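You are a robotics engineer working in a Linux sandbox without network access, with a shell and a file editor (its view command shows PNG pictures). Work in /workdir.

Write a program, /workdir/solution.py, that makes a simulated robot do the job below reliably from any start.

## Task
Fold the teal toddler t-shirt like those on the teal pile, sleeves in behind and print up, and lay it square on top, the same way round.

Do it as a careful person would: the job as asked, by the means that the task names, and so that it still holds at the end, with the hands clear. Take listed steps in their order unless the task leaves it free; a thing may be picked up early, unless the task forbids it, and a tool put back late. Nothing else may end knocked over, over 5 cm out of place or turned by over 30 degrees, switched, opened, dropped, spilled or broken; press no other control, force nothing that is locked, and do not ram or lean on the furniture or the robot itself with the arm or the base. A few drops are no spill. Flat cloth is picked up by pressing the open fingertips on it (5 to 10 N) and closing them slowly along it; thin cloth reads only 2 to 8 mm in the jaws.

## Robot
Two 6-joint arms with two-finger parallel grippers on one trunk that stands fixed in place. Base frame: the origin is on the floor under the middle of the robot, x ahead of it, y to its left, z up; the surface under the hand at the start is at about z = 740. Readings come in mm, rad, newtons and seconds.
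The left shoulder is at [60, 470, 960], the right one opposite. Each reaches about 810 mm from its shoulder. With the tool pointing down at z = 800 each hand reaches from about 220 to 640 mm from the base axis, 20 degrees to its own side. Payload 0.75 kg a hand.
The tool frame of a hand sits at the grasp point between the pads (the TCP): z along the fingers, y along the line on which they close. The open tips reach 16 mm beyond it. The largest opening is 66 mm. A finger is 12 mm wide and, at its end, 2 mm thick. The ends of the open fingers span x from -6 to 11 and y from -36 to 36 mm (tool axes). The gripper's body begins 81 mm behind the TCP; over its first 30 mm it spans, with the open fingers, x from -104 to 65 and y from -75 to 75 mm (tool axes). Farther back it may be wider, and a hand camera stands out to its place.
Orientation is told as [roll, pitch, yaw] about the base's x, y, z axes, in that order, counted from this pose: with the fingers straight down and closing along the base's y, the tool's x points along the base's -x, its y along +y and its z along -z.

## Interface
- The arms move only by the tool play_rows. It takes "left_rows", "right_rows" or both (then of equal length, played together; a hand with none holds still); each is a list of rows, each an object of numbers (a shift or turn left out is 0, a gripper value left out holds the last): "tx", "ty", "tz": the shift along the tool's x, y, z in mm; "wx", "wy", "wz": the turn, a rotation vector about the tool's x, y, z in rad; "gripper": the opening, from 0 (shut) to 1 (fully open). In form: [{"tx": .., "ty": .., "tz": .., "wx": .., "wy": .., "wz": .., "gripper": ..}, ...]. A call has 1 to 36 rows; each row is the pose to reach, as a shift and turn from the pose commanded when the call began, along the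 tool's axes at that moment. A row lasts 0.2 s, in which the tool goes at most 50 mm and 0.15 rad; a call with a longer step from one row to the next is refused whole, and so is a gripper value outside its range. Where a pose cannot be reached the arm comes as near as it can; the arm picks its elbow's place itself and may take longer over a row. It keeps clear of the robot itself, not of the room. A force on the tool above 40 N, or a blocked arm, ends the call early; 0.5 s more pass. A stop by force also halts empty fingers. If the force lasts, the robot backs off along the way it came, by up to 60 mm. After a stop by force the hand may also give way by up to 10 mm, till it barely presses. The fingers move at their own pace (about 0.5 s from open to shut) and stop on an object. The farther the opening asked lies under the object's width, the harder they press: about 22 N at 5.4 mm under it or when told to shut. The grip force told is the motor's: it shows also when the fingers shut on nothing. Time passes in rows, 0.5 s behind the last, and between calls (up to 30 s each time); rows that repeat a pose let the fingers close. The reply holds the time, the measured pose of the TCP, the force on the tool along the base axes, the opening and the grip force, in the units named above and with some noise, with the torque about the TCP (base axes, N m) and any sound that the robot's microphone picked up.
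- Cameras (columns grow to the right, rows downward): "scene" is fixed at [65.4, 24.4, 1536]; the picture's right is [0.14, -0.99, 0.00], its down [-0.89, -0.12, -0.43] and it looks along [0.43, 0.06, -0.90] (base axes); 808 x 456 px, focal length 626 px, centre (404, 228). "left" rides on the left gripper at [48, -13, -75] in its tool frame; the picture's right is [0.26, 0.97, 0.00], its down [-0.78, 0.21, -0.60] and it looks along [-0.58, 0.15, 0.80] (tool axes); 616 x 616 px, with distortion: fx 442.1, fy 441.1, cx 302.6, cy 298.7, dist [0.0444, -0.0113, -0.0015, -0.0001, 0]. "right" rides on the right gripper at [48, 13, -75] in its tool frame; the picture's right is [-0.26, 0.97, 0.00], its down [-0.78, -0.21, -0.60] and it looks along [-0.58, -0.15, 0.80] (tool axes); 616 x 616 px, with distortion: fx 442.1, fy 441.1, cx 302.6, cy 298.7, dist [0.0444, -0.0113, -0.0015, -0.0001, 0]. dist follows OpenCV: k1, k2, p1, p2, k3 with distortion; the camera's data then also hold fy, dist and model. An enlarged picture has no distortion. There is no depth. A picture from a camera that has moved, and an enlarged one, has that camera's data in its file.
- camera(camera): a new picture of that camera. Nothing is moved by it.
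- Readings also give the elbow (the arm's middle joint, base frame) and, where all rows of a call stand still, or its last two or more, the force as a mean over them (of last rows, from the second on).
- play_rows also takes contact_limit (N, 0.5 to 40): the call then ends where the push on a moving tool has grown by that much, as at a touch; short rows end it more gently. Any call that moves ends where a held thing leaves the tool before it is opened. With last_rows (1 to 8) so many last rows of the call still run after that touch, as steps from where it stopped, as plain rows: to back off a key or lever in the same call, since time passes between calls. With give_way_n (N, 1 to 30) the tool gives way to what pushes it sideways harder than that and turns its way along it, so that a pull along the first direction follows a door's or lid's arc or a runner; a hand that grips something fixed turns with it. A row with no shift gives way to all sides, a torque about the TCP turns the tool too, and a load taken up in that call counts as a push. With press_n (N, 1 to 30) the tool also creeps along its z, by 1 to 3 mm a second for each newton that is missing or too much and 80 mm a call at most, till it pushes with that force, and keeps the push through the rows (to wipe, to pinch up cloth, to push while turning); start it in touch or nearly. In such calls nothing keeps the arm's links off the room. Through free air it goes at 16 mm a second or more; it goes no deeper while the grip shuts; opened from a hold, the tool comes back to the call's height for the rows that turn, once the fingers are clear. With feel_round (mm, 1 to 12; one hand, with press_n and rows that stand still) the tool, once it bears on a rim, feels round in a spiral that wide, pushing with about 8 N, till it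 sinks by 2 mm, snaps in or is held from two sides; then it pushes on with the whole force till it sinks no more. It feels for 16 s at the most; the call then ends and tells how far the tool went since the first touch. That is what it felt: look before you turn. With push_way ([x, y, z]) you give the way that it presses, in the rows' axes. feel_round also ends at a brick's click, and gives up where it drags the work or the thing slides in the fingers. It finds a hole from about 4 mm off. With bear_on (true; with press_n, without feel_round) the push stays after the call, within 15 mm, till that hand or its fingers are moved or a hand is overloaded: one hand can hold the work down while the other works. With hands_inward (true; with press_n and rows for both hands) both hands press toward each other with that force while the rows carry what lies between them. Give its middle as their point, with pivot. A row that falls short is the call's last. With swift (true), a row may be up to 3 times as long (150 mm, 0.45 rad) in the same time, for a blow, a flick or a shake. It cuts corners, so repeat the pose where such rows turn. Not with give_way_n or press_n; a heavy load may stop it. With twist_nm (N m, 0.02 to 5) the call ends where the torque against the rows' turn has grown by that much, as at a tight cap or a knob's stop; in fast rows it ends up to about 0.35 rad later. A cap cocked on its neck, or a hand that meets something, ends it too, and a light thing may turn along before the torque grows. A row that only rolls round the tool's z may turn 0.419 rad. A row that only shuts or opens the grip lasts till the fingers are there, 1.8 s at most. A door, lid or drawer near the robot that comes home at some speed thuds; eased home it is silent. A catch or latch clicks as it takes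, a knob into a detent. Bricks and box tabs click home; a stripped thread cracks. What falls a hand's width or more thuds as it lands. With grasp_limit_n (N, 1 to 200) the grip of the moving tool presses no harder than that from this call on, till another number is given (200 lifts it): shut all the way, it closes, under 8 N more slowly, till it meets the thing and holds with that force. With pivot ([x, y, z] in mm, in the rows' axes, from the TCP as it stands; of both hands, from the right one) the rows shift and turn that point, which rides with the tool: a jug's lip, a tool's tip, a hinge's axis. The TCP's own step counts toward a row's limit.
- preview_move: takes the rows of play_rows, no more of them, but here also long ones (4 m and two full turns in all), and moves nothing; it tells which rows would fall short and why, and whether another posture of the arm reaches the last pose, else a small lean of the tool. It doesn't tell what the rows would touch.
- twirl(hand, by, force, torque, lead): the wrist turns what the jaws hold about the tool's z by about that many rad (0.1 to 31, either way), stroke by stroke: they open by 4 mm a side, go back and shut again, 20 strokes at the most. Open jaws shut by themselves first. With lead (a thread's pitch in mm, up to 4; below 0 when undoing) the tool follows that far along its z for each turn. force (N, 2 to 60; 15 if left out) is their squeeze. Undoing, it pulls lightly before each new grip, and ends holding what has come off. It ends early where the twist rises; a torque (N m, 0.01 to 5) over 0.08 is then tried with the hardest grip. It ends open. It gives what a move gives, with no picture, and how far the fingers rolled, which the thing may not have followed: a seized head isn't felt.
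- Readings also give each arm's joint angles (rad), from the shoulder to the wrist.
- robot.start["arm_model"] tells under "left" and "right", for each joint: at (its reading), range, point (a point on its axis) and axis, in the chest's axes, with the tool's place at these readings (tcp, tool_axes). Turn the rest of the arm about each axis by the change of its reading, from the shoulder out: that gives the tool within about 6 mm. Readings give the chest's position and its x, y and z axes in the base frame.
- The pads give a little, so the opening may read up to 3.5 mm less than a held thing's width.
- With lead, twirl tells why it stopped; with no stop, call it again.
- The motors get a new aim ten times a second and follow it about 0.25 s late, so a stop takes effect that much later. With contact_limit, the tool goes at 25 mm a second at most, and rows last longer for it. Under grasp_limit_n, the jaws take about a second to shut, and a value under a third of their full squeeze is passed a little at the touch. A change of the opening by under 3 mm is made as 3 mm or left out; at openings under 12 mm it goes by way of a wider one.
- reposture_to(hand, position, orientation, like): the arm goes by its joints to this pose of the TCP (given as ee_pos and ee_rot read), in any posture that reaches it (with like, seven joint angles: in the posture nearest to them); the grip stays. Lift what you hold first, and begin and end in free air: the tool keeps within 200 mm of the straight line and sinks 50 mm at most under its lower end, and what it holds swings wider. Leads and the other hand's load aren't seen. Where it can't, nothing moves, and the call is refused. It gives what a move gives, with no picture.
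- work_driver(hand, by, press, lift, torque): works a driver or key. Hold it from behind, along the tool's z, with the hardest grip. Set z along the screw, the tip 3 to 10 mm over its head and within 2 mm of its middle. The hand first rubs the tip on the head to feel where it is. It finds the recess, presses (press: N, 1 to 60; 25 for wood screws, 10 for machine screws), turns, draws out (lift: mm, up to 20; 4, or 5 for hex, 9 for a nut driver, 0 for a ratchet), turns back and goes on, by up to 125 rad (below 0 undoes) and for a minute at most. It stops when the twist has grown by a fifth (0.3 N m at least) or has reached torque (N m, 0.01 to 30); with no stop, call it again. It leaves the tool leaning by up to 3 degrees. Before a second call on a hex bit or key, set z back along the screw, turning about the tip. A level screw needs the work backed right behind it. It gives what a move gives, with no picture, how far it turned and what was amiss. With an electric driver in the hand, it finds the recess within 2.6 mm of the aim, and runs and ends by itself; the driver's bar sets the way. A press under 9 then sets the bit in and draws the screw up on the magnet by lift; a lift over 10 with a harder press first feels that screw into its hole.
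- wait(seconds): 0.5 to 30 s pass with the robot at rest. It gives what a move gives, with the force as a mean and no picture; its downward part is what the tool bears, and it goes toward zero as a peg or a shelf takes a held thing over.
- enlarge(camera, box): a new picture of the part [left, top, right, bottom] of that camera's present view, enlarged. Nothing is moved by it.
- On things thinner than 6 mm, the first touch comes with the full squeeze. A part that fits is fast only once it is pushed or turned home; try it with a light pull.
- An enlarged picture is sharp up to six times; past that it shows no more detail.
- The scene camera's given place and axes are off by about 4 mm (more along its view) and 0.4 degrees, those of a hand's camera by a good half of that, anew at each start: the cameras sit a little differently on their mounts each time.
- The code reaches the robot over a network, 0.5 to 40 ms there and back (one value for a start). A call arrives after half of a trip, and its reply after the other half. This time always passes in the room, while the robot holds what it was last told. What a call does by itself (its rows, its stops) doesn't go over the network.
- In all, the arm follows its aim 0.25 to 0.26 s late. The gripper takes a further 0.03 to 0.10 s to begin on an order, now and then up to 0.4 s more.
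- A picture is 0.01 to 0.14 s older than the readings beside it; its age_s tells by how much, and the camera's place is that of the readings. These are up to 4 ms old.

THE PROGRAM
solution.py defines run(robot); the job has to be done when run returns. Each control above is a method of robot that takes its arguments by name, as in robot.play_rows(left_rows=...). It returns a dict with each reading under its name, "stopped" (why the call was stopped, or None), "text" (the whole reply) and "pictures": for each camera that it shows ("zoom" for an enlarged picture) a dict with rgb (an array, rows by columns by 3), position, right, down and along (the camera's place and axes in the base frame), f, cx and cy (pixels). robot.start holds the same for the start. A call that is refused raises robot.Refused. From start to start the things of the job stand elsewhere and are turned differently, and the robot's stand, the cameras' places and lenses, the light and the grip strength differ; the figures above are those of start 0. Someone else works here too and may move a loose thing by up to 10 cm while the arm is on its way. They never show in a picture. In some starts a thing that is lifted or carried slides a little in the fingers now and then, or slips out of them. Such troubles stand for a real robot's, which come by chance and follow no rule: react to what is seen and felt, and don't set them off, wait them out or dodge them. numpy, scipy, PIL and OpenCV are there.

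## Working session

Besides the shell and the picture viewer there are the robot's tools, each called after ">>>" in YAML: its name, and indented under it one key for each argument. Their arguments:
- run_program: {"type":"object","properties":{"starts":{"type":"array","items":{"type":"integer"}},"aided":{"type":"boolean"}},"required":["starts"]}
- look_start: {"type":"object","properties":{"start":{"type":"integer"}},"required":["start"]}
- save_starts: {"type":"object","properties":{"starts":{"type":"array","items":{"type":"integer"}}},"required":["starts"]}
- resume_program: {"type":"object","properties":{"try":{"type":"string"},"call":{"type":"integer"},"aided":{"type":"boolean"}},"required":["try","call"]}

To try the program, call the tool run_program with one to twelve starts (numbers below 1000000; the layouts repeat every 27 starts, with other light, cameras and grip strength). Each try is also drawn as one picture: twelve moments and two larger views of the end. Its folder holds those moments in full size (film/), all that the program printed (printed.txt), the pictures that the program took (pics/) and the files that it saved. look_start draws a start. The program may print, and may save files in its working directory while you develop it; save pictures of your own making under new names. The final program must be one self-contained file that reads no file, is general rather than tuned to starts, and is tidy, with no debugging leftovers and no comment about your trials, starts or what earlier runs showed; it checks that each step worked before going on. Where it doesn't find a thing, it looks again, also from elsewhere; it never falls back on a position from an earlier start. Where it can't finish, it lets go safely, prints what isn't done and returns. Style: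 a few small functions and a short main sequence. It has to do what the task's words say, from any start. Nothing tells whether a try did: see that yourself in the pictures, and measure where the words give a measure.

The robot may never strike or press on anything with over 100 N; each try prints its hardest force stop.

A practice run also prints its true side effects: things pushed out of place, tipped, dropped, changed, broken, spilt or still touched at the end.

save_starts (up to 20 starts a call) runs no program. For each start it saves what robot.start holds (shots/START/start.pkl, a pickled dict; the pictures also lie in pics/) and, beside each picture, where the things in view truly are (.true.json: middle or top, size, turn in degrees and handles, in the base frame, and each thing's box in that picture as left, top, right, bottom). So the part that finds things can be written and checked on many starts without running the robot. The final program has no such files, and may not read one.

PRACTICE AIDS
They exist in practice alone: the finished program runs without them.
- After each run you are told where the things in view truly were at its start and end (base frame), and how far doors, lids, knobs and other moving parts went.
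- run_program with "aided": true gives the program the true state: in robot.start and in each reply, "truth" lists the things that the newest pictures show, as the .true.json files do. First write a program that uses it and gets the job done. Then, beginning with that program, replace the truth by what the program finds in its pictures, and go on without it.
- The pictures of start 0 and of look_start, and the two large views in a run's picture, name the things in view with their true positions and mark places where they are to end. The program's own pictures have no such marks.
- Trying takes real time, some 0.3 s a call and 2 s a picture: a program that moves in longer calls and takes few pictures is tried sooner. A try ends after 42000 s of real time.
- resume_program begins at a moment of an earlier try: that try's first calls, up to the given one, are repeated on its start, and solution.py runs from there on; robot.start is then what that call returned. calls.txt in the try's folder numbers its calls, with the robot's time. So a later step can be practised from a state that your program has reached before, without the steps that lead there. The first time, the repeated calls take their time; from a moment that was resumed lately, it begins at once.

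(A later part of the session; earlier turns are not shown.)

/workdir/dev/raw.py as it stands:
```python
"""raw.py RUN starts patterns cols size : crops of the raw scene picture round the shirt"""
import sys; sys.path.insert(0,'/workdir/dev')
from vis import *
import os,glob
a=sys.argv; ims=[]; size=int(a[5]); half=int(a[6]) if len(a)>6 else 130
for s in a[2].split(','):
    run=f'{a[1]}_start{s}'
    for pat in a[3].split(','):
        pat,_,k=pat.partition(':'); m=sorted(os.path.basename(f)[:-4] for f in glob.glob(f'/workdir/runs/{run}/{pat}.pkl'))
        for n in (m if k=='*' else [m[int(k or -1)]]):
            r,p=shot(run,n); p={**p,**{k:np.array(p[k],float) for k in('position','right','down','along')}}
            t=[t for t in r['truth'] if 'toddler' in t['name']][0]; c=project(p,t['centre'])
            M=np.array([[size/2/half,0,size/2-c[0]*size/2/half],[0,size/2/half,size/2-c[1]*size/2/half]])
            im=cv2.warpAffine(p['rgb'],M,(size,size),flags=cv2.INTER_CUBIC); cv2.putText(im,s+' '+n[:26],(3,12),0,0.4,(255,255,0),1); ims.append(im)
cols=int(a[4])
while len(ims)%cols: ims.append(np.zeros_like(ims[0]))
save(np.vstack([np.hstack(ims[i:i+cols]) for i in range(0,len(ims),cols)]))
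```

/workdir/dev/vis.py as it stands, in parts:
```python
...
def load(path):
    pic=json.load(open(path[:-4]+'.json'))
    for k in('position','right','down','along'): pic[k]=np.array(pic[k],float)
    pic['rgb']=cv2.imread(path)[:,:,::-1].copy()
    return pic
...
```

View /workdir/m.png

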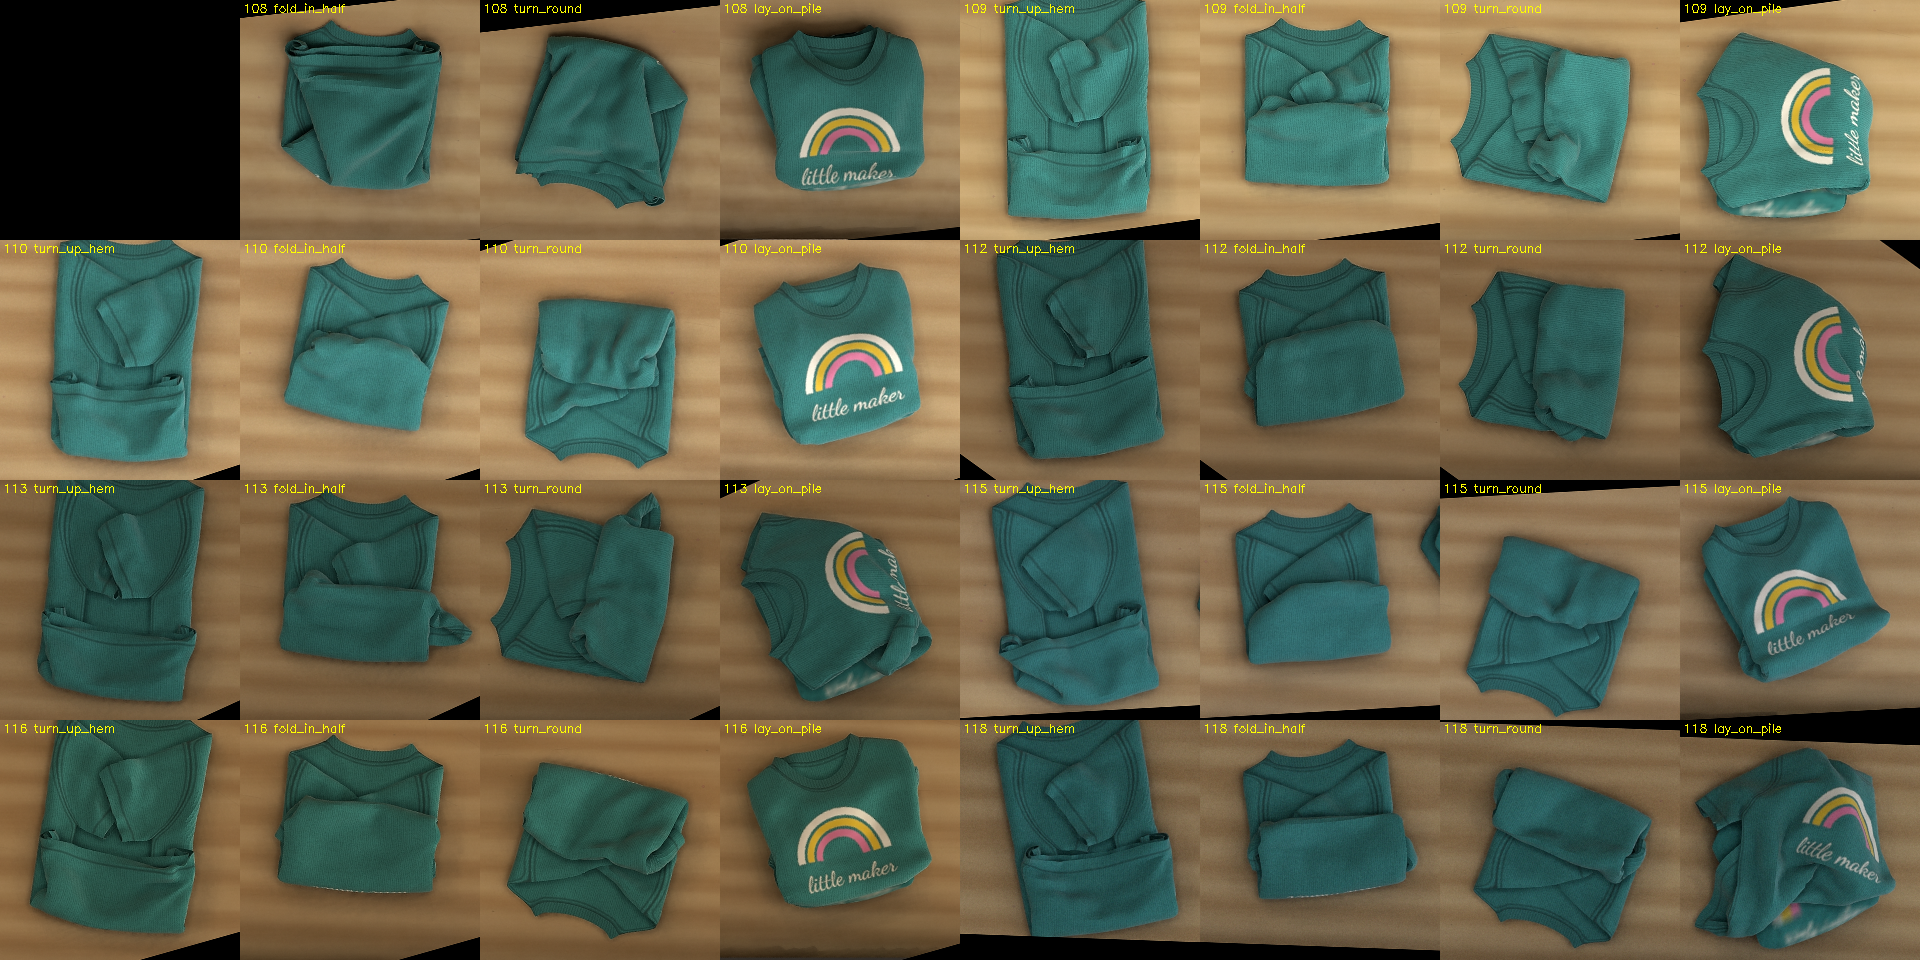

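```bash
cd /workdir && for s in 109 110 118; do echo == $s; grep -n -A200 'fold_in_half.fold_up.see' runs/028_start$s/log.txt | grep -v '#.* pic ' | cut -c1-210 | head -75; done
```

```text
== 109
71-   find shirt with its hem turned up [1. 1.] exp [216.  -7.] 1 -> [216.  -7.] 0.9 size [285. 177.]
72-   edge 0.8
73-   edge -0.6
74-   edge -2.4
75-   edge -2.8
76-#51 t=75.7 fold_in_half.fold_up.take_end.pinch L [325  75 766] e=[-1  2  7] F=[-4  4  3] g=34.5/0 R [330 -82 766] e=[-2  2  8] F=[-3 -5  4] g=34.8/0  
78-   find shirt with its hem turned up [0.83 1.  ] exp [216.  -7.] 1 -> [216.  -7.] 0.8 size [285. 177.]
80-   edge -6.1
81-   edge 2.5
83-   edge 7.0
84-   edge 3.0
85-#55 t=77.8 fold_in_half.fold_up.take_end.pinch L [324  66 728] e=[ 4 -3 15] F=[-7 10 17] g=34.2/0 R [329 -91 728] e=[ 3  8 17] F=[-6 -6 16] g=34.8/0  
86-#56 t=79.4 fold_in_half.fold_up.take_end.pinch L [341  67 728] e=[  1 -10  16] F=[-12   9  16] g=6.1/23 R [346 -91 728] e=[ 1 12 18] F=[-11  -7  16] g=8.4/8  
87-#57 t=81.5 fold_in_half.fold_up.carry L [254  65 832] e=[ 0  1 -9] F=[  8 -11  -3] g=5.5/23 R [256 -88 832] e=[ 1  0 -6] F=[ 7 11 -4] g=4.6/33  
89-   collar (array([-3., -3.]), 0.2)
90-#59 t=84.0 fold_in_half.fold_up.carry L [353  65 760] e=[-4  0  3] F=[-8  9  4] g=5.5/22 R [353 -87 760] e=[-3  3  5] F=[-8 -7  4] g=4.6/33  
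91-#60 t=86.0 fold_in_half.fold_up.release L [380  70 825] e=[ -4   6 -18] F=[-3  2 -6] g=23.5/0 R [380 -92 825] e=[ -5  -4 -15] F=[-1 -1 -7] g=22.6/0  
93-   find folded shirt [1. 1.] exp [395.  -4.] 0 -> [397.  -5.] -0.5 size [191. 179.]
95-   find folded shirt [1. 1.] exp [397.  -5.] 0 -> [396.  -4.] -0.4 size [191. 179.]
96-#65 t=94.6 turn_round.slide L [396  -4 730] e=[ 5 -7 20] F=[-1  3 16] g=63.8/1  
97-#66 t=102.4 turn_round.slide L [365 104 730] e=[  4 -18  18] F=[  7 -14  12] g=66.1/0  
98-#67 t=104.9 turn_round.slide L [360 122 830] e=[ -6   2 -16] F=[-3  3 -7] g=66.1/0  
100-   find folded shirt [1. 1.] exp [360. 122.] 170 -> [393. 137.] 191.8 size [180. 195.]
101-#70 t=110.3 turn_round.slide L [393 137 730] e=[ 7 -6 19] F=[ 0  2 18] g=65.0/0  
102-#71 t=112.5 turn_round.slide L [360 122 830] e=[ -4   6 -13] F=[-2  4 -7] g=65.5/0  
104-   find folded shirt [1. 1.] exp [360. 122.] 170 -> [360. 125.] 169.2 size [179. 195.]
105-#75 t=117.9 fetch.spot.spot_pile.look_down R [ 289 -405  890] e=[5 2 3] F=[1 0 3] g=65.5/0  
107-   find pile [0.82 1.  ] exp [ 319. -408.] -7 -> [ 319. -408.] -6.7 size [180. 168.] motif 1571 [-34.  -2.]
108-#77 t=122.2 fetch.push.push_pile R [ 304 -527  750] e=[5 4 3] F=[ 2 -2  6] g=65.5/0  
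109-#78 t=127.5 fetch.push.push_pile R [ 337 -264  890] e=[-5  2 -8] F=[-1  1 -7] g=65.5/0  
111-   find pile [1. 1.] exp [ 348. -140.] -5 -> [ 342. -136.] 0.8 size [177. 169.] motif 1329 [-34.   1.]
113-   find pile [1. 1.] exp [ 342. -136.] 1 -> [ 341. -136.] 1.3 size [177. 169.] motif 1336 [-34.   1.]
115-   find folded shirt [1. 1.] exp [360. 125.] 169 -> [360. 125.] 169.3 size [179. 194.]
116-   edge -0.5
117-   edge 1.1
118-   edge -2.9
119-   edge -0.7
120-#83 t=135.9 lay_on_pile.take_end.pinch L [453 191 774] e=[ 0 -3  7] F=[-3  2  3] g=40.0/0 R [421  32 774] e=[2 0 5] F=[-7 -9  4] g=41.2/0  
122-   find folded shirt [0.91 1.  ] exp [360. 125.] 169 -> [360. 125.] 169.2 size [179. 195.]
124-   edge -0.7
125-   edge 0.9
127-   edge 3.2
128-   edge 2.3
129-#87 t=138.1 lay_on_pile.take_end.pinch L [453 193 728] e=[ 1 -5 15] F=[-7  6 16] g=38.6/0 R [420  28 728] e=[ 4  6 18] F=[ 0 -1 11] g=41.2/0  
130-#88 t=139.9 lay_on_pile.take_end.pinch L [434 197 728] e=[11 -8 14] F=[15 -6 11] g=2.3/27 R [401  32 728] e=[15  5 19] F=[16 14 10] g=7.5/10  
131-#89 snap c=[[414.0, 72.0, 748.0], [293.0, 102.0, 751.0]] n=[386.0, 218.0, 742.0]
132-#92 t=144.0 lay_on_pile.carry L [363 204 968] e=[ -2   1 -10] F=[-1  1 -8] g=2.3/28 R [335  48 968] e=[  1  -2 -22] F=[ 0 -1 -7] g=3.8/33  
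133-#93 snap c=[[343.0, 87.0, 927.0], [312.0, 90.0, 750.0]] n=[355.0, 223.0, 881.0]
134-#96 t=149.1 lay_on_pile.carry L [442 -57 968] e=[0 2 1] F=[-17  21  -7] g=2.3/27 R [ 446 -216  968] e=[ 0  2 -9] F=[ 6  6 -2] g=3.8/33  
135-#97 snap c=[[444.0, -165.0, 914.0], [362.0, -101.0, 789.0]] n=[450.0, -33.0, 896.0]
136-#100 t=153.5 lay_on_pile.carry L [283 -60 797] e=[  3   1 -11] F=[ 10 -17  -2] g=2.3/27 R [ 287 -220  797] e=[3 1 0] F=[10  6 -2] g=4.1/33  
137-#101 snap c=[[361.0, -149.0, 801.0], [358.0, -100.0, 782.0]] n=[360.0, -47.0, 781.0]
138-#104 t=156.6 lay_on_pile.release L [256 -56 862] e=[ -1   3 -20] F=[ 0  4 -7] g=20.3/0 R [ 260 -225  862] e=[-4 -3 -8] F=[ 0 -2 -8] g=22.0/0  
139-#105 snap c=[[365.0, -149.0, 798.0], [358.0, -100.0, 782.0]] n=[350.0, -45.0, 782.0]
141-   find pile with the shirt on it [0.99 0.96] exp [ 341. -136.] 1 -> [ 354. -142.] 0.7 size [199. 198.] motif 1442 [  8. -30.]
142-#111 t=163.4 put_back.spot.spot_pile.look_down R [ 311 -137  890] e=[ 0 -1  4] F=[-10 -11  -2] g=66.1/0  
144-   find pile with the shirt on it [0.78 0.95] exp [ 341. -136.] 1 -> [ 355. -143.] -13.6 size [193. 187.] motif 1638 [ 12. -23.]
145-#113 t=168.3 put_back.push.push_pile R [380 -25 750] e=[3 3 5] F=[4 5 2] g=66.1/0  
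146-#114 t=173.5 put_back.push.push_pile R [ 330 -283  890] e=[ -1  -4 -10] F=[ 0 -1 -8] g=66.1/0  
147-#115 t=176.8 put_back.spot.spot_pile.look_down R [ 289 -404  890] e=[-2  2  0] F=[-9 -1 -1] g=66.1/0  
149-   find pile with the shirt on it [0.57 0.95] exp [ 319. -408.] -7 -> [ 293. -413.] -25.7 size [189. 193.] motif 1715 [ 11. -14.]
150-TROUBLE put_back.push.push_pile a place is out of reach
151-#117 t=178.7 put_back.push.push_pile R [ 158 -398  750] e=[ 28   2 131] F=[ 8  5 -2] g=66.1/0  right hand out of reach, approached as far as the arm can: row 6 (row 6: the arm would meet the robot's body; s
152-#118 t=180.3 let_go L [340 400 950] e=[ 0 -1 -3] F=[ 5 -1 -1] g=30.2/0 R [ 186 -396  890] e=[-3 -5 -5] F=[ 1  3 -8] g=29.9/0  
153-#120 t=186.1 put_back.spot.spot_pile.look_down R [ 289 -404  890] e=[3 0 4] F=[2 0 4] g=66.1/0  
155-   find pile with the shirt on it [0.59 0.94] exp [ 319. -408.] -7 -> [ 292. -412.] -27.3 size [189. 191.] motif 1745 [ 12. -16.]
156-TROUBLE put_back.push.push_pile a place is out of reach
157-#122 t=188.1 put_back.push.push_pile R [ 157 -393  750] e=[ 28  -4 132] F=[7 7 1] g=66.1/0  right hand out of reach, approached as far as the arm can: row 6 (row 6: the arm would meet the robot's body; shor
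158-#123 t=189.8 let_go L [340 400 950] e=[ 0 -1 -3] F=[-5  1 -2] g=30.2/0 R [ 185 -397  890] e=[-3 -3 -5] F=[ 4  1 -9] g=29.9/0  
159-#125 t=194.8 put_back.spot.spot_pile.look_down R [ 289 -404  890] e=[2 2 3] F=[2 1 4] g=66.1/0  
161-   find pile with the shirt on it [0.58 0.96] exp [ 319. -408.] -7 -> [ 293. -412.] -26.1 size [188. 193.] motif 1689 [ 12. -14.]
162-TROUBLE put_back.push.push_pile a place is out of reach
163-#127 t=196.7 put_back.push.push_pile R [ 158 -396  750] e=[ 26   1 133] F=[ 7  6 -1] g=66.1/0  right hand out of reach, approached as far as the arm can: row 6 (row 6: the arm would meet the robot's body; s
164-#128 t=198.2 let_go L [340 400 950] e=[ 0 -1 -3] F=[0 1 0] g=30.2/0 R [ 184 -395  890] e=[-3 -4 -5] F=[ 4  1 -9] g=29.9/0  
== 110
67-   find shirt with its hem turned up [1. 1.] exp [213.   9.] -3 -> [213.   9.] -3.5 size [280. 173.]
68-   edge -2.6
69-   edge -1.5
70-   edge -0.6
71-   edge -2.5
72-#47 t=70.6 fold_in_half.fold_up.take_end.pinch L [326  77 766] e=[5 3 5] F=[-4  5  4] g=33.5/0 R [318 -74 766] e=[ 2 -1  6] F=[-4 -7  5] g=34.6/0  
74-   find shirt with its hem turned up [0.83 1.  ] exp [213.   9.] -3 -> [213.  11.] -3.8 size [280. 174.]
76-   edge 0.5
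77-   edge -0.2
79-   edge -6.4
80-   edge 5.4
81-#51 t=72.7 fold_in_half.fold_up.take_end.pinch L [322  75 728] e=[ 7 -4 15] F=[-6 10 17] g=33.5/0 R [311 -67 728] e=[ 5  4 16] F=[-5 -8 13] g=34.2/0  
82-#52 t=74.2 fold_in_half.fold_up.take_end.pinch L [339  74 728] e=[ 2 -8 16] F=[-7  4 15] g=4.3/33 R [328 -68 728] e=[-1  9 16] F=[-8 -7 13] g=8.6/4  
83-#53 t=76.4 fold_in_half.fold_up.carry L [263  78 838] e=[  2   2 -11] F=[  7 -11  -4] g=4.3/33 R [249 -61 838] e=[ 2  0 -7] F=[ 5 10 -6] g=4.0/24  
85-   collar (array([-3., -2.]), -2.8)
86-#55 t=78.8 fold_in_half.fold_up.carry L [368  71 760] e=[-2 -1  5] F=[-9  9  4] g=4.3/33 R [353 -68 760] e=[-2  1  6] F=[-8 -6  4] g=4.0/24  
87-#56 t=80.8 fold_in_half.fold_up.release L [395  74 825] e=[ -4   4 -16] F=[-1  0 -7] g=22.3/0 R [379 -75 825] e=[ -5  -2 -16] F=[-1  0 -7] g=22.0/0  
89-   find folded shirt [1. 1.] exp [388.  -4.] -4 -> [394.  -1.] -12.3 size [182. 174.]
91-   find folded shirt [1. 1.] exp [394.  -1.] -12 -> [394.  -1.] -12.2 size [182. 174.]
92-#61 t=87.1 turn_round.slide L [394  -1 730] e=[ 5 -2 18] F=[-11  18  15] g=65.9/0  
93-#62 t=94.9 turn_round.slide L [365 104 730] e=[  3 -16  18] F=[ 0 -9 17] g=65.2/0  
94-#63 t=97.4 turn_round.slide L [360 122 830] e=[ -4   7 -16] F=[-2  1 -6] g=65.9/0  
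96-   find folded shirt [1. 1.] exp [360. 122.] 170 -> [369. 101.] 198.8 size [190. 176.]
97-#66 t=105.5 turn_round.slide L [369 101 730] e=[ 7 -5 19] F=[-3  6 19] g=65.5/0  
98-#67 t=107.6 turn_round.slide L [360 122 830] e=[ -3   5 -15] F=[-1  1 -7] g=65.9/0  
100-   find folded shirt [1. 1.] exp [360. 122.] 170 -> [369. 120.] 187.3 size [190. 176.]
101-#70 t=113.7 turn_round.slide L [369 120 730] e=[ 7 -5 19] F=[-4  6 18] g=65.9/0  
102-#71 t=115.8 turn_round.slide L [360 122 830] e=[ -1   4 -17] F=[-1  1 -7] g=65.9/0  
104-   find folded shirt [1. 1.] exp [360. 122.] 170 -> [367. 120.] 174.6 size [189. 176.]
105-#75 t=121.5 fetch.spot.spot_pile.look_down R [ 390 -384  890] e=[-1  2  2] F=[-11  -3  -2] g=64.1/0  
107-   find pile [0.8 1. ] exp [ 419. -377.] 13 -> [ 420. -378.] 13.2 size [180. 167.]
108-#77 t=125.8 fetch.push.push_pile R [ 448 -494  750] e=[2 4 3] F=[2 0 5] g=64.1/0  
109-#78 t=131.2 fetch.push.push_pile R [ 391 -261  890] e=[ -4  -1 -10] F=[ 0  1 -7] g=64.1/0  
111-   find pile [1. 1.] exp [ 360. -140.] 14 -> [ 368. -140.] 14.2 size [178. 165.] motif 1347 [-33.   1.]
113-   find pile [1. 1.] exp [ 368. -140.] 14 -> [ 368. -140.] 14.7 size [178. 165.] motif 1345 [-33.   1.]
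115-   find folded shirt [1. 1.] exp [367. 120.] 175 -> [367. 120.] 174.6 size [189. 176.]
116-   edge -2.0
117-   edge -0.8
118-   edge -4.7
119-   edge -0.4
120-#83 t=139.8 lay_on_pile.take_end.pinch L [455 184 774] e=[2 0 8] F=[-4  2  4] g=40.0/0 R [442  43 774] e=[2 1 8] F=[2 2 4] g=41.0/0  
122-   find folded shirt [0.9 1. ] exp [367. 120.] 175 -> [367. 120.] 174.5 size [189. 177.]
124-   edge 5.0
125-   edge 5.7
127-   edge -4.9
128-   edge -0.8
129-#87 t=142.1 lay_on_pile.take_end.pinch L [459 188 728] e=[ 3 -5 17] F=[-13   8  17] g=41.0/2 R [440  46 728] e=[ 2  3 13] F=[-5 -5  6] g=41.0/0  
130-#88 t=143.1 lay_on_pile.take_end.pinch R [440  46 723] e=[ 3  5 16] F=[11 11 10] g=41.0/1  
131-#89 t=144.0 lay_on_pile.take_end.pinch R [440  46 718] e=[ 3  6 21] F=[-5 -6 13] g=41.4/1  
132-#90 t=145.7 lay_on_pile.take_end.pinch L [439 190 728] e=[16 -6 18] F=[13 -4 13] g=7.2/18 R [420  48 718] e=[14  6 23] F=[ 1 -3 11] g=6.8/22  
133-#91 snap c=[[443.0, 170.0, 744.0], [380.0, 78.0, 753.0]] n=[284.0, 127.0, 742.0]
134-#94 t=149.5 lay_on_pile.carry L [372 193 978] e=[  1   1 -14] F=[ 0  0 -8] g=6.1/14 R [352  59 978] e=[  2  -1 -21] F=[ 3  5 -3] g=6.5/20  
135-#95 snap c=[[367.0, 178.0, 942.0], [340.0, 87.0, 840.0]] n=[367.0, 111.0, 780.0]
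136-#98 t=154.3 lay_on_pile.carry L [460 -43 978] e=[1 1 1] F=[-16  18  -6] g=6.1/14 R [ 487 -174  978] e=[-3  0 -6] F=[-7 -3 -5] g=6.5/20  
137-#99 snap c=[[454.0, -57.0, 954.0], [464.0, -153.0, 852.0]] n=[485.0, -118.0, 794.0]
138-#102 t=158.8 lay_on_pile.carry L [296 -86 797] e=[8 0 3] F=[ 6 -9  4] g=5.0/32 R [ 324 -217  797] e=[ 1  1 -2] F=[10  5 -4] g=6.5/20  
139-#103 snap c=[[396.0, -65.0, 791.0], [406.0, -174.0, 800.0]] n=[479.0, -128.0, 772.0]
140-#106 t=166.5 lay_on_pile.release L [269 -88 862] e=[ -1   6 -26] F=[ 0  1 -7] g=22.7/0 R [ 299 -228  862] e=[-3 -1 -6] F=[-1  0 -8] g=24.5/0  
141-#107 snap c=[[388.0, -60.0, 791.0], [407.0, -170.0, 797.0]] n=[474.0, -115.0, 776.0]
143-   find pile with the shirt on it [1. 1.] exp [ 368. -140.] 15 -> [ 372. -139.] 14.3 size [194. 181.] motif 1632 [-19.  -5.]
144-#113 t=173.3 put_back.spot.spot_pile.look_down R [ 339 -148  890] e=[ 1 -1  5] F=[-10 -10  -1] g=63.7/0  
146-   find pile with the shirt on it [0.68 0.99] exp [ 368. -140.] 15 -> [ 372. -148.] 18.5 size [199. 198.] motif 258 [-65.   8.]
147-#115 t=177.7 put_back.push.push_pile R [340 -32 750] e=[3 1 9] F=[-2 -7  4] g=63.7/0  
148-#116 t=182.6 put_back.push.push_pile R [ 397 -254  890] e=[ -3  -4 -11] F=[ 1 -1 -6] g=63.7/0  
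149-#117 t=185.9 put_back.spot.spot_pile.look_down R [ 391 -384  890] e=[-1  3  2] F=[-11  -2   0] g=63.7/0  
151-   find pile with the shirt on it [0.68 0.99] exp [ 420. -378.] 13 -> [ 416. -376.] 11.6 size [201. 184.] motif 274 [-65.   1.]
152-#119 t=187.7 let_go L [340 400 950] e=[ 2 -2 -3] F=[ 5 -1 -2] g=29.5/0 R [ 391 -384  890] e=[-1  2  1] F=[-10  -2   0] g=29.9/0  
== 118
73-   find shirt with its hem turned up [1. 1.] exp [217. -38.] 11 -> [217. -38.] 10.8 size [274. 181.]
74-   edge -0.0
75-   edge -4.1
76-   edge 5.9
77-   edge 0.2
78-#53 t=76.2 fold_in_half.fold_up.take_end.pinch L [309  62 766] e=[0 3 5] F=[-4  8  4] g=34.4/0 R [ 337 -105  766] e=[1 0 6] F=[-3 -4  4] g=34.2/0  
80-   find shirt with its hem turned up [0.86 1.  ] exp [217. -38.] 11 -> [217. -38.] 10.7 size [274. 180.]
82-   edge 6.5
83-   edge 2.0
85-   edge -0.9
86-   edge -0.2
87-#57 t=78.2 fold_in_half.fold_up.take_end.pinch L [306  66 728] e=[ 4 -3 12] F=[-5  7 12] g=34.2/0 R [ 336 -104  728] e=[ 5  6 17] F=[-8 -9 18] g=34.1/0  
88-#58 t=79.7 fold_in_half.fold_up.take_end.pinch L [323  69 728] e=[ 1 -7 13] F=[-4  3 11] g=6.2/22 R [ 352 -100  728] e=[ 2 10 19] F=[-11  -9  18] g=3.4/31  
89-#59 t=81.8 fold_in_half.fold_up.carry L [241  53 834] e=[ 2  1 -9] F=[  6 -11  -5] g=6.1/22 R [ 275 -112  834] e=[ 1 -1 -6] F=[ 8 10 -3] g=3.0/30  
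91-   collar (array([-5., 21.]), 2.6)
92-#61 t=84.4 fold_in_half.fold_up.carry L [328  80 760] e=[-1 -1  5] F=[-6  6  4] g=6.1/22 R [378 -82 760] e=[-2  2  5] F=[-10  -8   3] g=3.0/30  
93-#62 t=86.4 fold_in_half.fold_up.release L [353  92 825] e=[ -4   3 -13] F=[-1  1 -8] g=24.2/0 R [406 -79 825] e=[ -5  -2 -17] F=[-1 -1 -6] g=21.0/0  
95-   find folded shirt [0.99 0.99] exp [379.   2.] 17 -> [379.  13.] 8.2 size [174. 183.]
97-   find folded shirt [0.99 0.99] exp [379.  13.] 8 -> [379.  13.] 8.1 size [174. 183.]
98-#67 t=94.9 turn_round.slide L [379  13 730] e=[ 3 -1 13] F=[-3  4 10] g=65.9/0  
99-#68 t=102.6 turn_round.slide L [361 116 730] e=[  5 -15  14] F=[  6 -11  10] g=65.9/0  
100-#69 t=104.4 turn_round.slide L [360 122 830] e=[ -4   2 -13] F=[-1  0 -6] g=65.9/0  
102-   find folded shirt [0.99 0.99] exp [360. 122.] 170 -> [358. 102.] 161.4 size [179. 184.]
103-#73 t=109.4 fetch.spot.spot_pile.look_down R [ 399 -380  890] e=[-2  1  0] F=[-13  -3  -1] g=65.9/0  
105-   find pile [0.83 1.  ] exp [ 428. -372.] 15 -> [ 429. -373.] 14.5 size [182. 171.] motif 1602 [-33.  -3.]
106-#75 t=113.7 fetch.push.push_pile R [ 461 -489  750] e=[1 4 3] F=[3 0 4] g=65.9/0  
107-#76 t=118.8 fetch.push.push_pile R [ 397 -259  890] e=[ -3   0 -12] F=[-1  0 -7] g=65.9/0  
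109-   find pile [1. 1.] exp [ 360. -140.] 17 -> [ 356. -145.] 24.1 size [182. 166.] motif 1324 [-33.   3.]
111-   find pile [1. 1.] exp [ 356. -145.] 24 -> [ 356. -144.] 24.4 size [182. 166.] motif 1315 [-33.   3.]
113-   find folded shirt [1.   0.99] exp [358. 102.] 161 -> [358. 102.] 161.3 size [179. 184.]
114-   edge 16.5
115-   edge -0.2
116-   edge -1.4
117-   edge -3.2
118-#81 t=127.4 lay_on_pile.take_end.pinch L [459 168 774] e=[0 0 6] F=[-11   7   3] g=45.8/0 R [401   7 774] e=[ 1 -1  6] F=[-5 -6  4] g=46.1/0  
120-   find folded shirt [0.92 0.99] exp [358. 102.] 161 -> [358. 101.] 160.2 size [179. 183.]
122-   edge 16.7
123-   edge -10.1
125-   edge -3.3
126-   edge -3.6
127-#85 t=129.6 lay_on_pile.take_end.pinch L [454 186 728] e=[ 2 -3  9] F=[ 2 -2  6] g=45.9/0 R [398  12 728] e=[ 3  0 21] F=[-16 -25  22] g=44.6/0  
128-#86 t=130.5 lay_on_pile.take_end.pinch L [454 186 723] e=[ 2 -4 14] F=[-8  6 13] g=45.1/0  
129-#87 t=132.5 lay_on_pile.take_end.pinch L [432 194 723] e=[ 9 -6 13] F=[15 -6  9] g=2.9/30 R [376  20 728] e=[17  5 21] F=[14  9 13] g=7.0/13  
130-#88 snap c=[[451.0, 156.0, 749.0], [389.0, 34.0, 745.0]] n=[279.0, 137.0, 742.0]
131-#91 t=135.9 lay_on_pile.carry L [364 214 962] e=[-2  1 -9] F=[ 1  0 -7] g=2.4/30 R [313  43 962] e=[  1  -2 -22] F=[ 0 -1 -6] g=6.2/11  
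132-#92 snap c=[[362.0, 182.0, 963.0], [308.0, 51.0, 933.0]] n=[325.0, 100.0, 773.0]
133-#95 t=140.8 lay_on_pile.carry L [410  -8 962] e=[1 2 4] F=[-14  18  -6] g=2.2/30 R [ 480 -173  962] e=[-1  1  2] F=[-17  -8  -5] g=6.2/10  
134-#96 snap c=[[422.0, -31.0, 979.0], [463.0, -175.0, 895.0]] n=[452.0, -136.0, 790.0]
135-#99 t=144.9 lay_on_pile.carry L [271 -72 797] e=[ 4 -1  8] F=[ 2 -2  6] g=2.2/30 R [ 341 -236  797] e=[ 0  1 -4] F=[11  5 -4] g=6.4/10  
136-#100 snap c=[[292.0, -96.0, 816.0], [418.0, -195.0, 784.0]] n=[460.0, -150.0, 782.0]
137-#103 t=147.0 lay_on_pile.release L [244 -78 862] e=[  0   5 -23] F=[ 0  0 -6] g=20.3/0 R [ 318 -252  862] e=[-3 -1 -9] F=[-1  0 -8] g=24.3/0  
138-#104 snap c=[[269.0, -26.0, 798.0], [418.0, -195.0, 784.0]] n=[460.0, -151.0, 782.0]
140-   find pile with the shirt on it [0.94 0.95] exp [ 356. -144.] 24 -> [ 376. -145.] 23.1 size [214. 188.] motif 358 [-50.  -4.]
141-#110 t=153.4 put_back.spot.spot_pile.look_down R [ 329 -157  890] e=[ 0 -1  4] F=[-11 -11  -2] g=63.7/0  
143-   find pile with the shirt on it [0.68 0.94] exp [ 356. -144.] 24 -> None
144-#112 t=155.6 put_back.spot.spot_pile.look_down R [ 400 -400 1030] e=[  0   0 -11] F=[-2  1 -6] g=63.7/0  
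146-   find pile with the shirt on it None exp [ 430. -400.] 0 -> None
147-#114 t=157.3 put_back.spot.spot_pile.look_down R [ 400 -540 1030] e=[-1 -1 -7] F=[-9  2 -6] g=63.7/0  
149-   find pile with the shirt on it None exp [ 430. -540.] 0 -> None
150-#116 t=159.6 put_back.spot.spot_pile.look_down R [ 400 -260 1030] e=[-1 -3  1] F=[-15  -8  -6] g=63.7/0  
152-   find pile with the shirt on it [0.37 1.  ] exp [ 430. -260.] 0 -> [ 362. -132.] 8.5 size [187. 184.] motif 287 [-44. -24.]
153-#118 t=161.4 put_back.spot.spot_pile.look_down R [ 332 -136  890] e=[3 1 5] F=[-2 -2  3] g=63.7/0  
155-   find pile with the shirt on it [0.71 0.93] exp [ 362. -132.] 9 -> None
156-#120 t=163.8 put_back.spot.spot_pile.look_down R [ 300 -400 1030] e=[ 1  3 -1] F=[11  3  0] g=63.7/0  
158-   find pile with the shirt on it None exp [ 330. -400.] 0 -> None
159-#122 t=165.6 put_back.spot.spot_pile.look_down R [ 490 -400 1030] e=[-3  0  1] F=[-17  -2  -7] g=63.7/0  
161-   find pile with the shirt on it None exp [ 520. -400.] 0 -> None
162-TROUBLE put_back.spot.spot_pile the pile with the shirt on it is not to be seen
163-#124 t=167.3 let_go L [340 400 950] e=[-1 -1 -3] F=[ 3  0 -3] g=30.2/0 R [ 490 -400 1030] e=[-2  0  1] F=[-13  -2  -4] g=29.6/0  
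164-#126 t=172.7 put_back.spot.spot_pile.look_down R [ 329 -157  890] e=[-1 -1  3] F=[-10 -11  -2] g=63.7/0  
166-   find pile with the shirt on it [0.68 0.94] exp [ 356. -144.] 24 -> [ 359. -136.] 24.2 size [204. 187.] motif 530 [-46.  -7.]
167-#128 t=177.3 put_back.push.push_pile R [314 -25 750] e=[2 3 9] F=[2 5 3] g=63.7/0  
168-#129 t=182.4 put_back.push.push_pile R [ 402 -251  890] e=[ -1  -5 -13] F=[ 0 -1 -7] g=63.7/0  
169-#130 t=185.7 put_back.spot.spot_pile.look_down R [ 400 -380  890] e=[-2  4  1] F=[-8 -1  0] g=63.7/0  
171-   find pile with the shirt on it [0.66 0.95] exp [ 429. -373.] 15 -> [ 449. -356.] 22.8 size [204. 193.] motif 513 [-47.  -4.]
```

```bash
cd /workdir && python3 dev/raw.py 028 110,115,116,118 '*_s_snap*:*,*_s_lay_on_pile' 6 310 120
```

```text
(no output)
```

View /workdir/m.png

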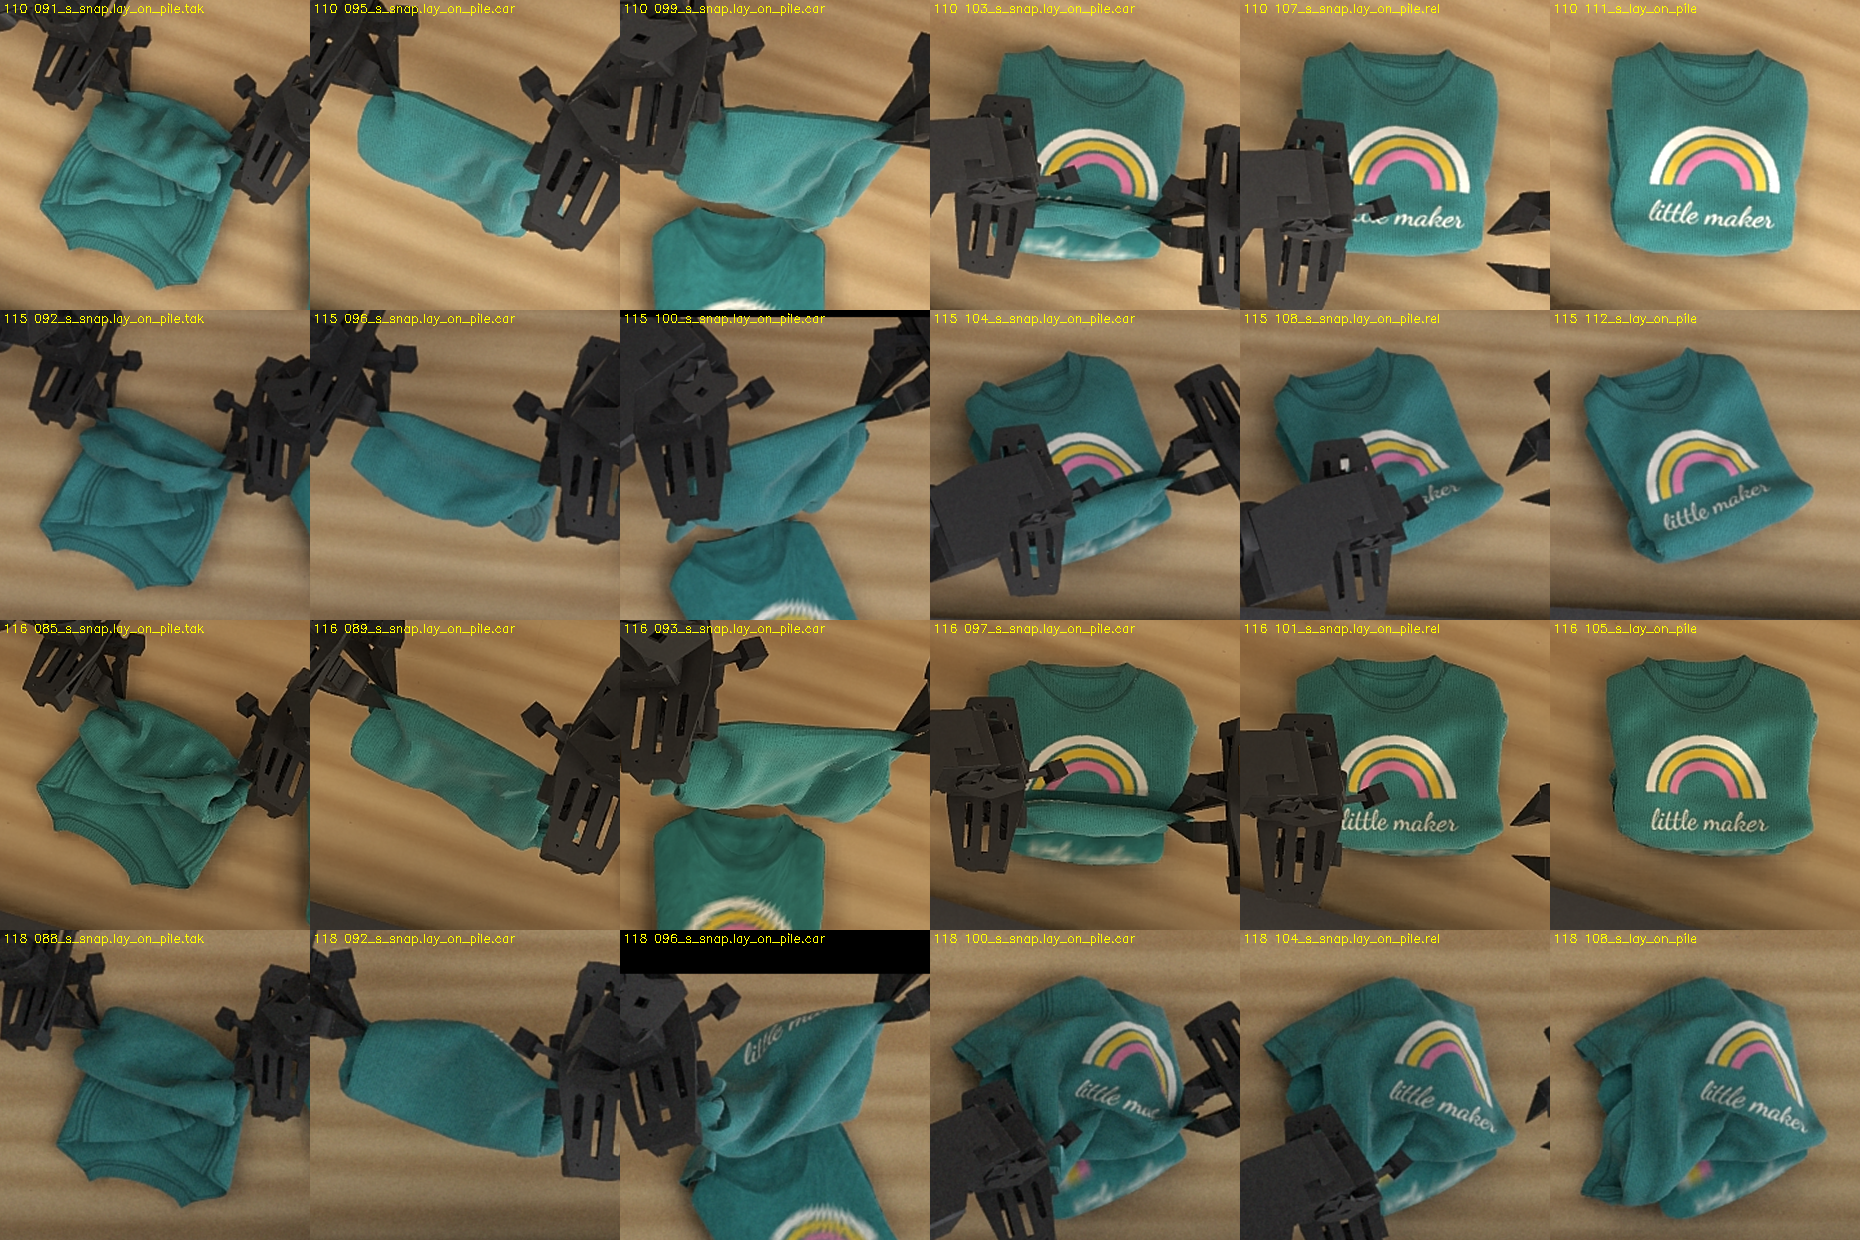

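```bash
cd /workdir && for s in 108 109 110 112 113 115 116 118; do echo $s $(ls runs/028_start$s | grep 'centre.see.pkl' | tail -1) ; done; sed -n 28,34p runs/028_start110/calls.txt | cut -c1-150; cat dev/kin.py | head -60; python3 -c "
import pickle;s=pickle.load(open('shots/0/start.pkl','rb'));print([j['range'] for j in s['arm_model']['left']['joints']] if 'joints' in s['arm_model']['left'] else s['arm_model']['left'])"
```

```text
108 035_s_centre.see.pkl
109 035_s_centre.see.pkl
110 031_s_centre.see.pkl
112 031_s_centre.see.pkl
113 031_s_centre.see.pkl
115 039_s_centre.see.pkl
116 031_s_centre.see.pkl
118 035_s_centre.see.pkl
28 42.3 s play_rows
29 44.5 s play_rows
30 47.1 s play_rows
31 47.1 s camera
32 47.4 s camera
33 50.5 s play_rows
34 50.5 s camera
import numpy as np
SH={'left':np.array([60,470,960.]),'right':np.array([60,-470,960.])}
def joints(h,tip,R):
    """az, q2, q3, q4, q5, q6 (deg) on the start's branch"""
    w=tip-216*R[:,2]-SH[h]; az=np.arctan2(w[1],w[0]); r=np.hypot(w[0],w[1]); d=np.hypot(r,w[2])
    c=(306**2+d*d-300**2)/(2*306*d)
    if c>1: return None
    up=np.arctan2(r,w[2])-np.arccos(c); e=np.array([np.cos(az),np.sin(az),0]); z=np.array([0,0,1.])
    E=306*(np.sin(up)*e+np.cos(up)*z); f=(w-E)/300; a=np.cross(z,e); dn=np.cross(a,f)
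    t=R[:,2]; q5=np.arccos(t@f); q4=np.arctan2(t@a,t@dn)
    a2=np.cross(f,t); a2/=np.linalg.norm(a2)
    q6=np.arctan2(np.cross(a2,R[:,1])@t,a2@R[:,1])
    return np.degrees([az,up-0.196,np.arccos(np.clip(E@f/306,-1,1)),q4,q5,q6])
BODY=np.array([[x,y,z] for x in(-104,-50,0,65) for y in(-75,0,75) for z in(-97,-127)]+[[85,y,-95] for y in(-30,30)]+[[x,y,-160] for x in(-104,40) for y in(-40,40)]+[[0,y,0] for y in(-36,36)],float)
class Check:
    def __init__(s): s.worst={}; s.prev={}
    def note(s,k,v,tag):
        if k not in s.worst or v<s.worst[k][0]: s.worst[k]=(round(float(v),1),tag)
    def row(s,P,tag):
        for h,(p,R) in P.items():
            q=joints(h,p,R)
            if q is None: s.note(h+' reach',-99,tag); continue
            s.note(h+' q2',70-q[1],tag); s.note(h+' q5',126-q[4],tag); s.note(h+' q5min',q[4],tag)
            if h in s.prev: q[5]+=360*np.round((s.prev[h][5]-q[5])/360)
            s.note(h+' roll',175-abs(q[5]),tag); s.prev[h]=q
            B=p+BODY@R.T; s.note(h+' plate',np.max([B[:,0]-180,B[:,2]-850],0).min(),tag); s.note(h+' table',B[:-2,2].min()-740,tag)
        A,B=[p+BODY@R.T for p,R in P.values()]; n=P['left'][0]-P['right'][0]; n[2]=0; n/=np.linalg.norm(n)
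        s.note('hands',(A@n).min()-(B@n).max(),tag)
if __name__=='__main__':
    import pickle; from scipy.spatial.transform import Rotation as Rot
    for s in(0,1):
      st=pickle.load(open(f'/workdir/shots/{s}/start.pkl','rb'))
      for h in SH:
        R=Rot.from_euler('xyz',st[h+'_ee_rot']).as_matrix()@np.diag([-1,1,-1]); print(joints(h,np.array(st[h+'_ee_pos'])+16*R[:,2],R).round(1),np.degrees(st[h+'_joint angles']).round(1))
{'at': [0.64996, 0.18483, 0.0, 1.43867, 0.00122, 1.52943, 0.64856], 'range': [[-3.05433, 3.05433], [-1.81514, 1.22173], [0.0, 0.0], [0.03491, 3.10669], [-3.05433, 3.05433], [-1.8326, 2.19911], [-3.05433, 3.05433]], 'point': [[60.0, 470.0, -48.0], [60.0, 470.0, 0.0], [60.0, 470.0, 0.0], [150.5, 401.2, 284.0], [309.5, 280.4, 273.4], [389.0, 219.9, 268.2], [388.0, 220.6, 163.4]], 'axis': [[0.0, 0.0, -1.0], [0.6051, 0.7961, 0.0], [0.0, 0.0, 0.0], [0.6051, 0.7961, 0.0], [-0.795, 0.6043, 0.0526], [0.6051, 0.7962, -0.0012], [0.0097, -0.0059, 0.9999]], 'slides': [False, False, False, False, False, False, False], 'tcp': [387.1, 221.1, 68.4], 'tool_axes': [[-1.0, 0.0004, 0.0089], [0.0004, 1.0, 0.0059], [-0.0089, 0.0059, -0.9999]]}
```

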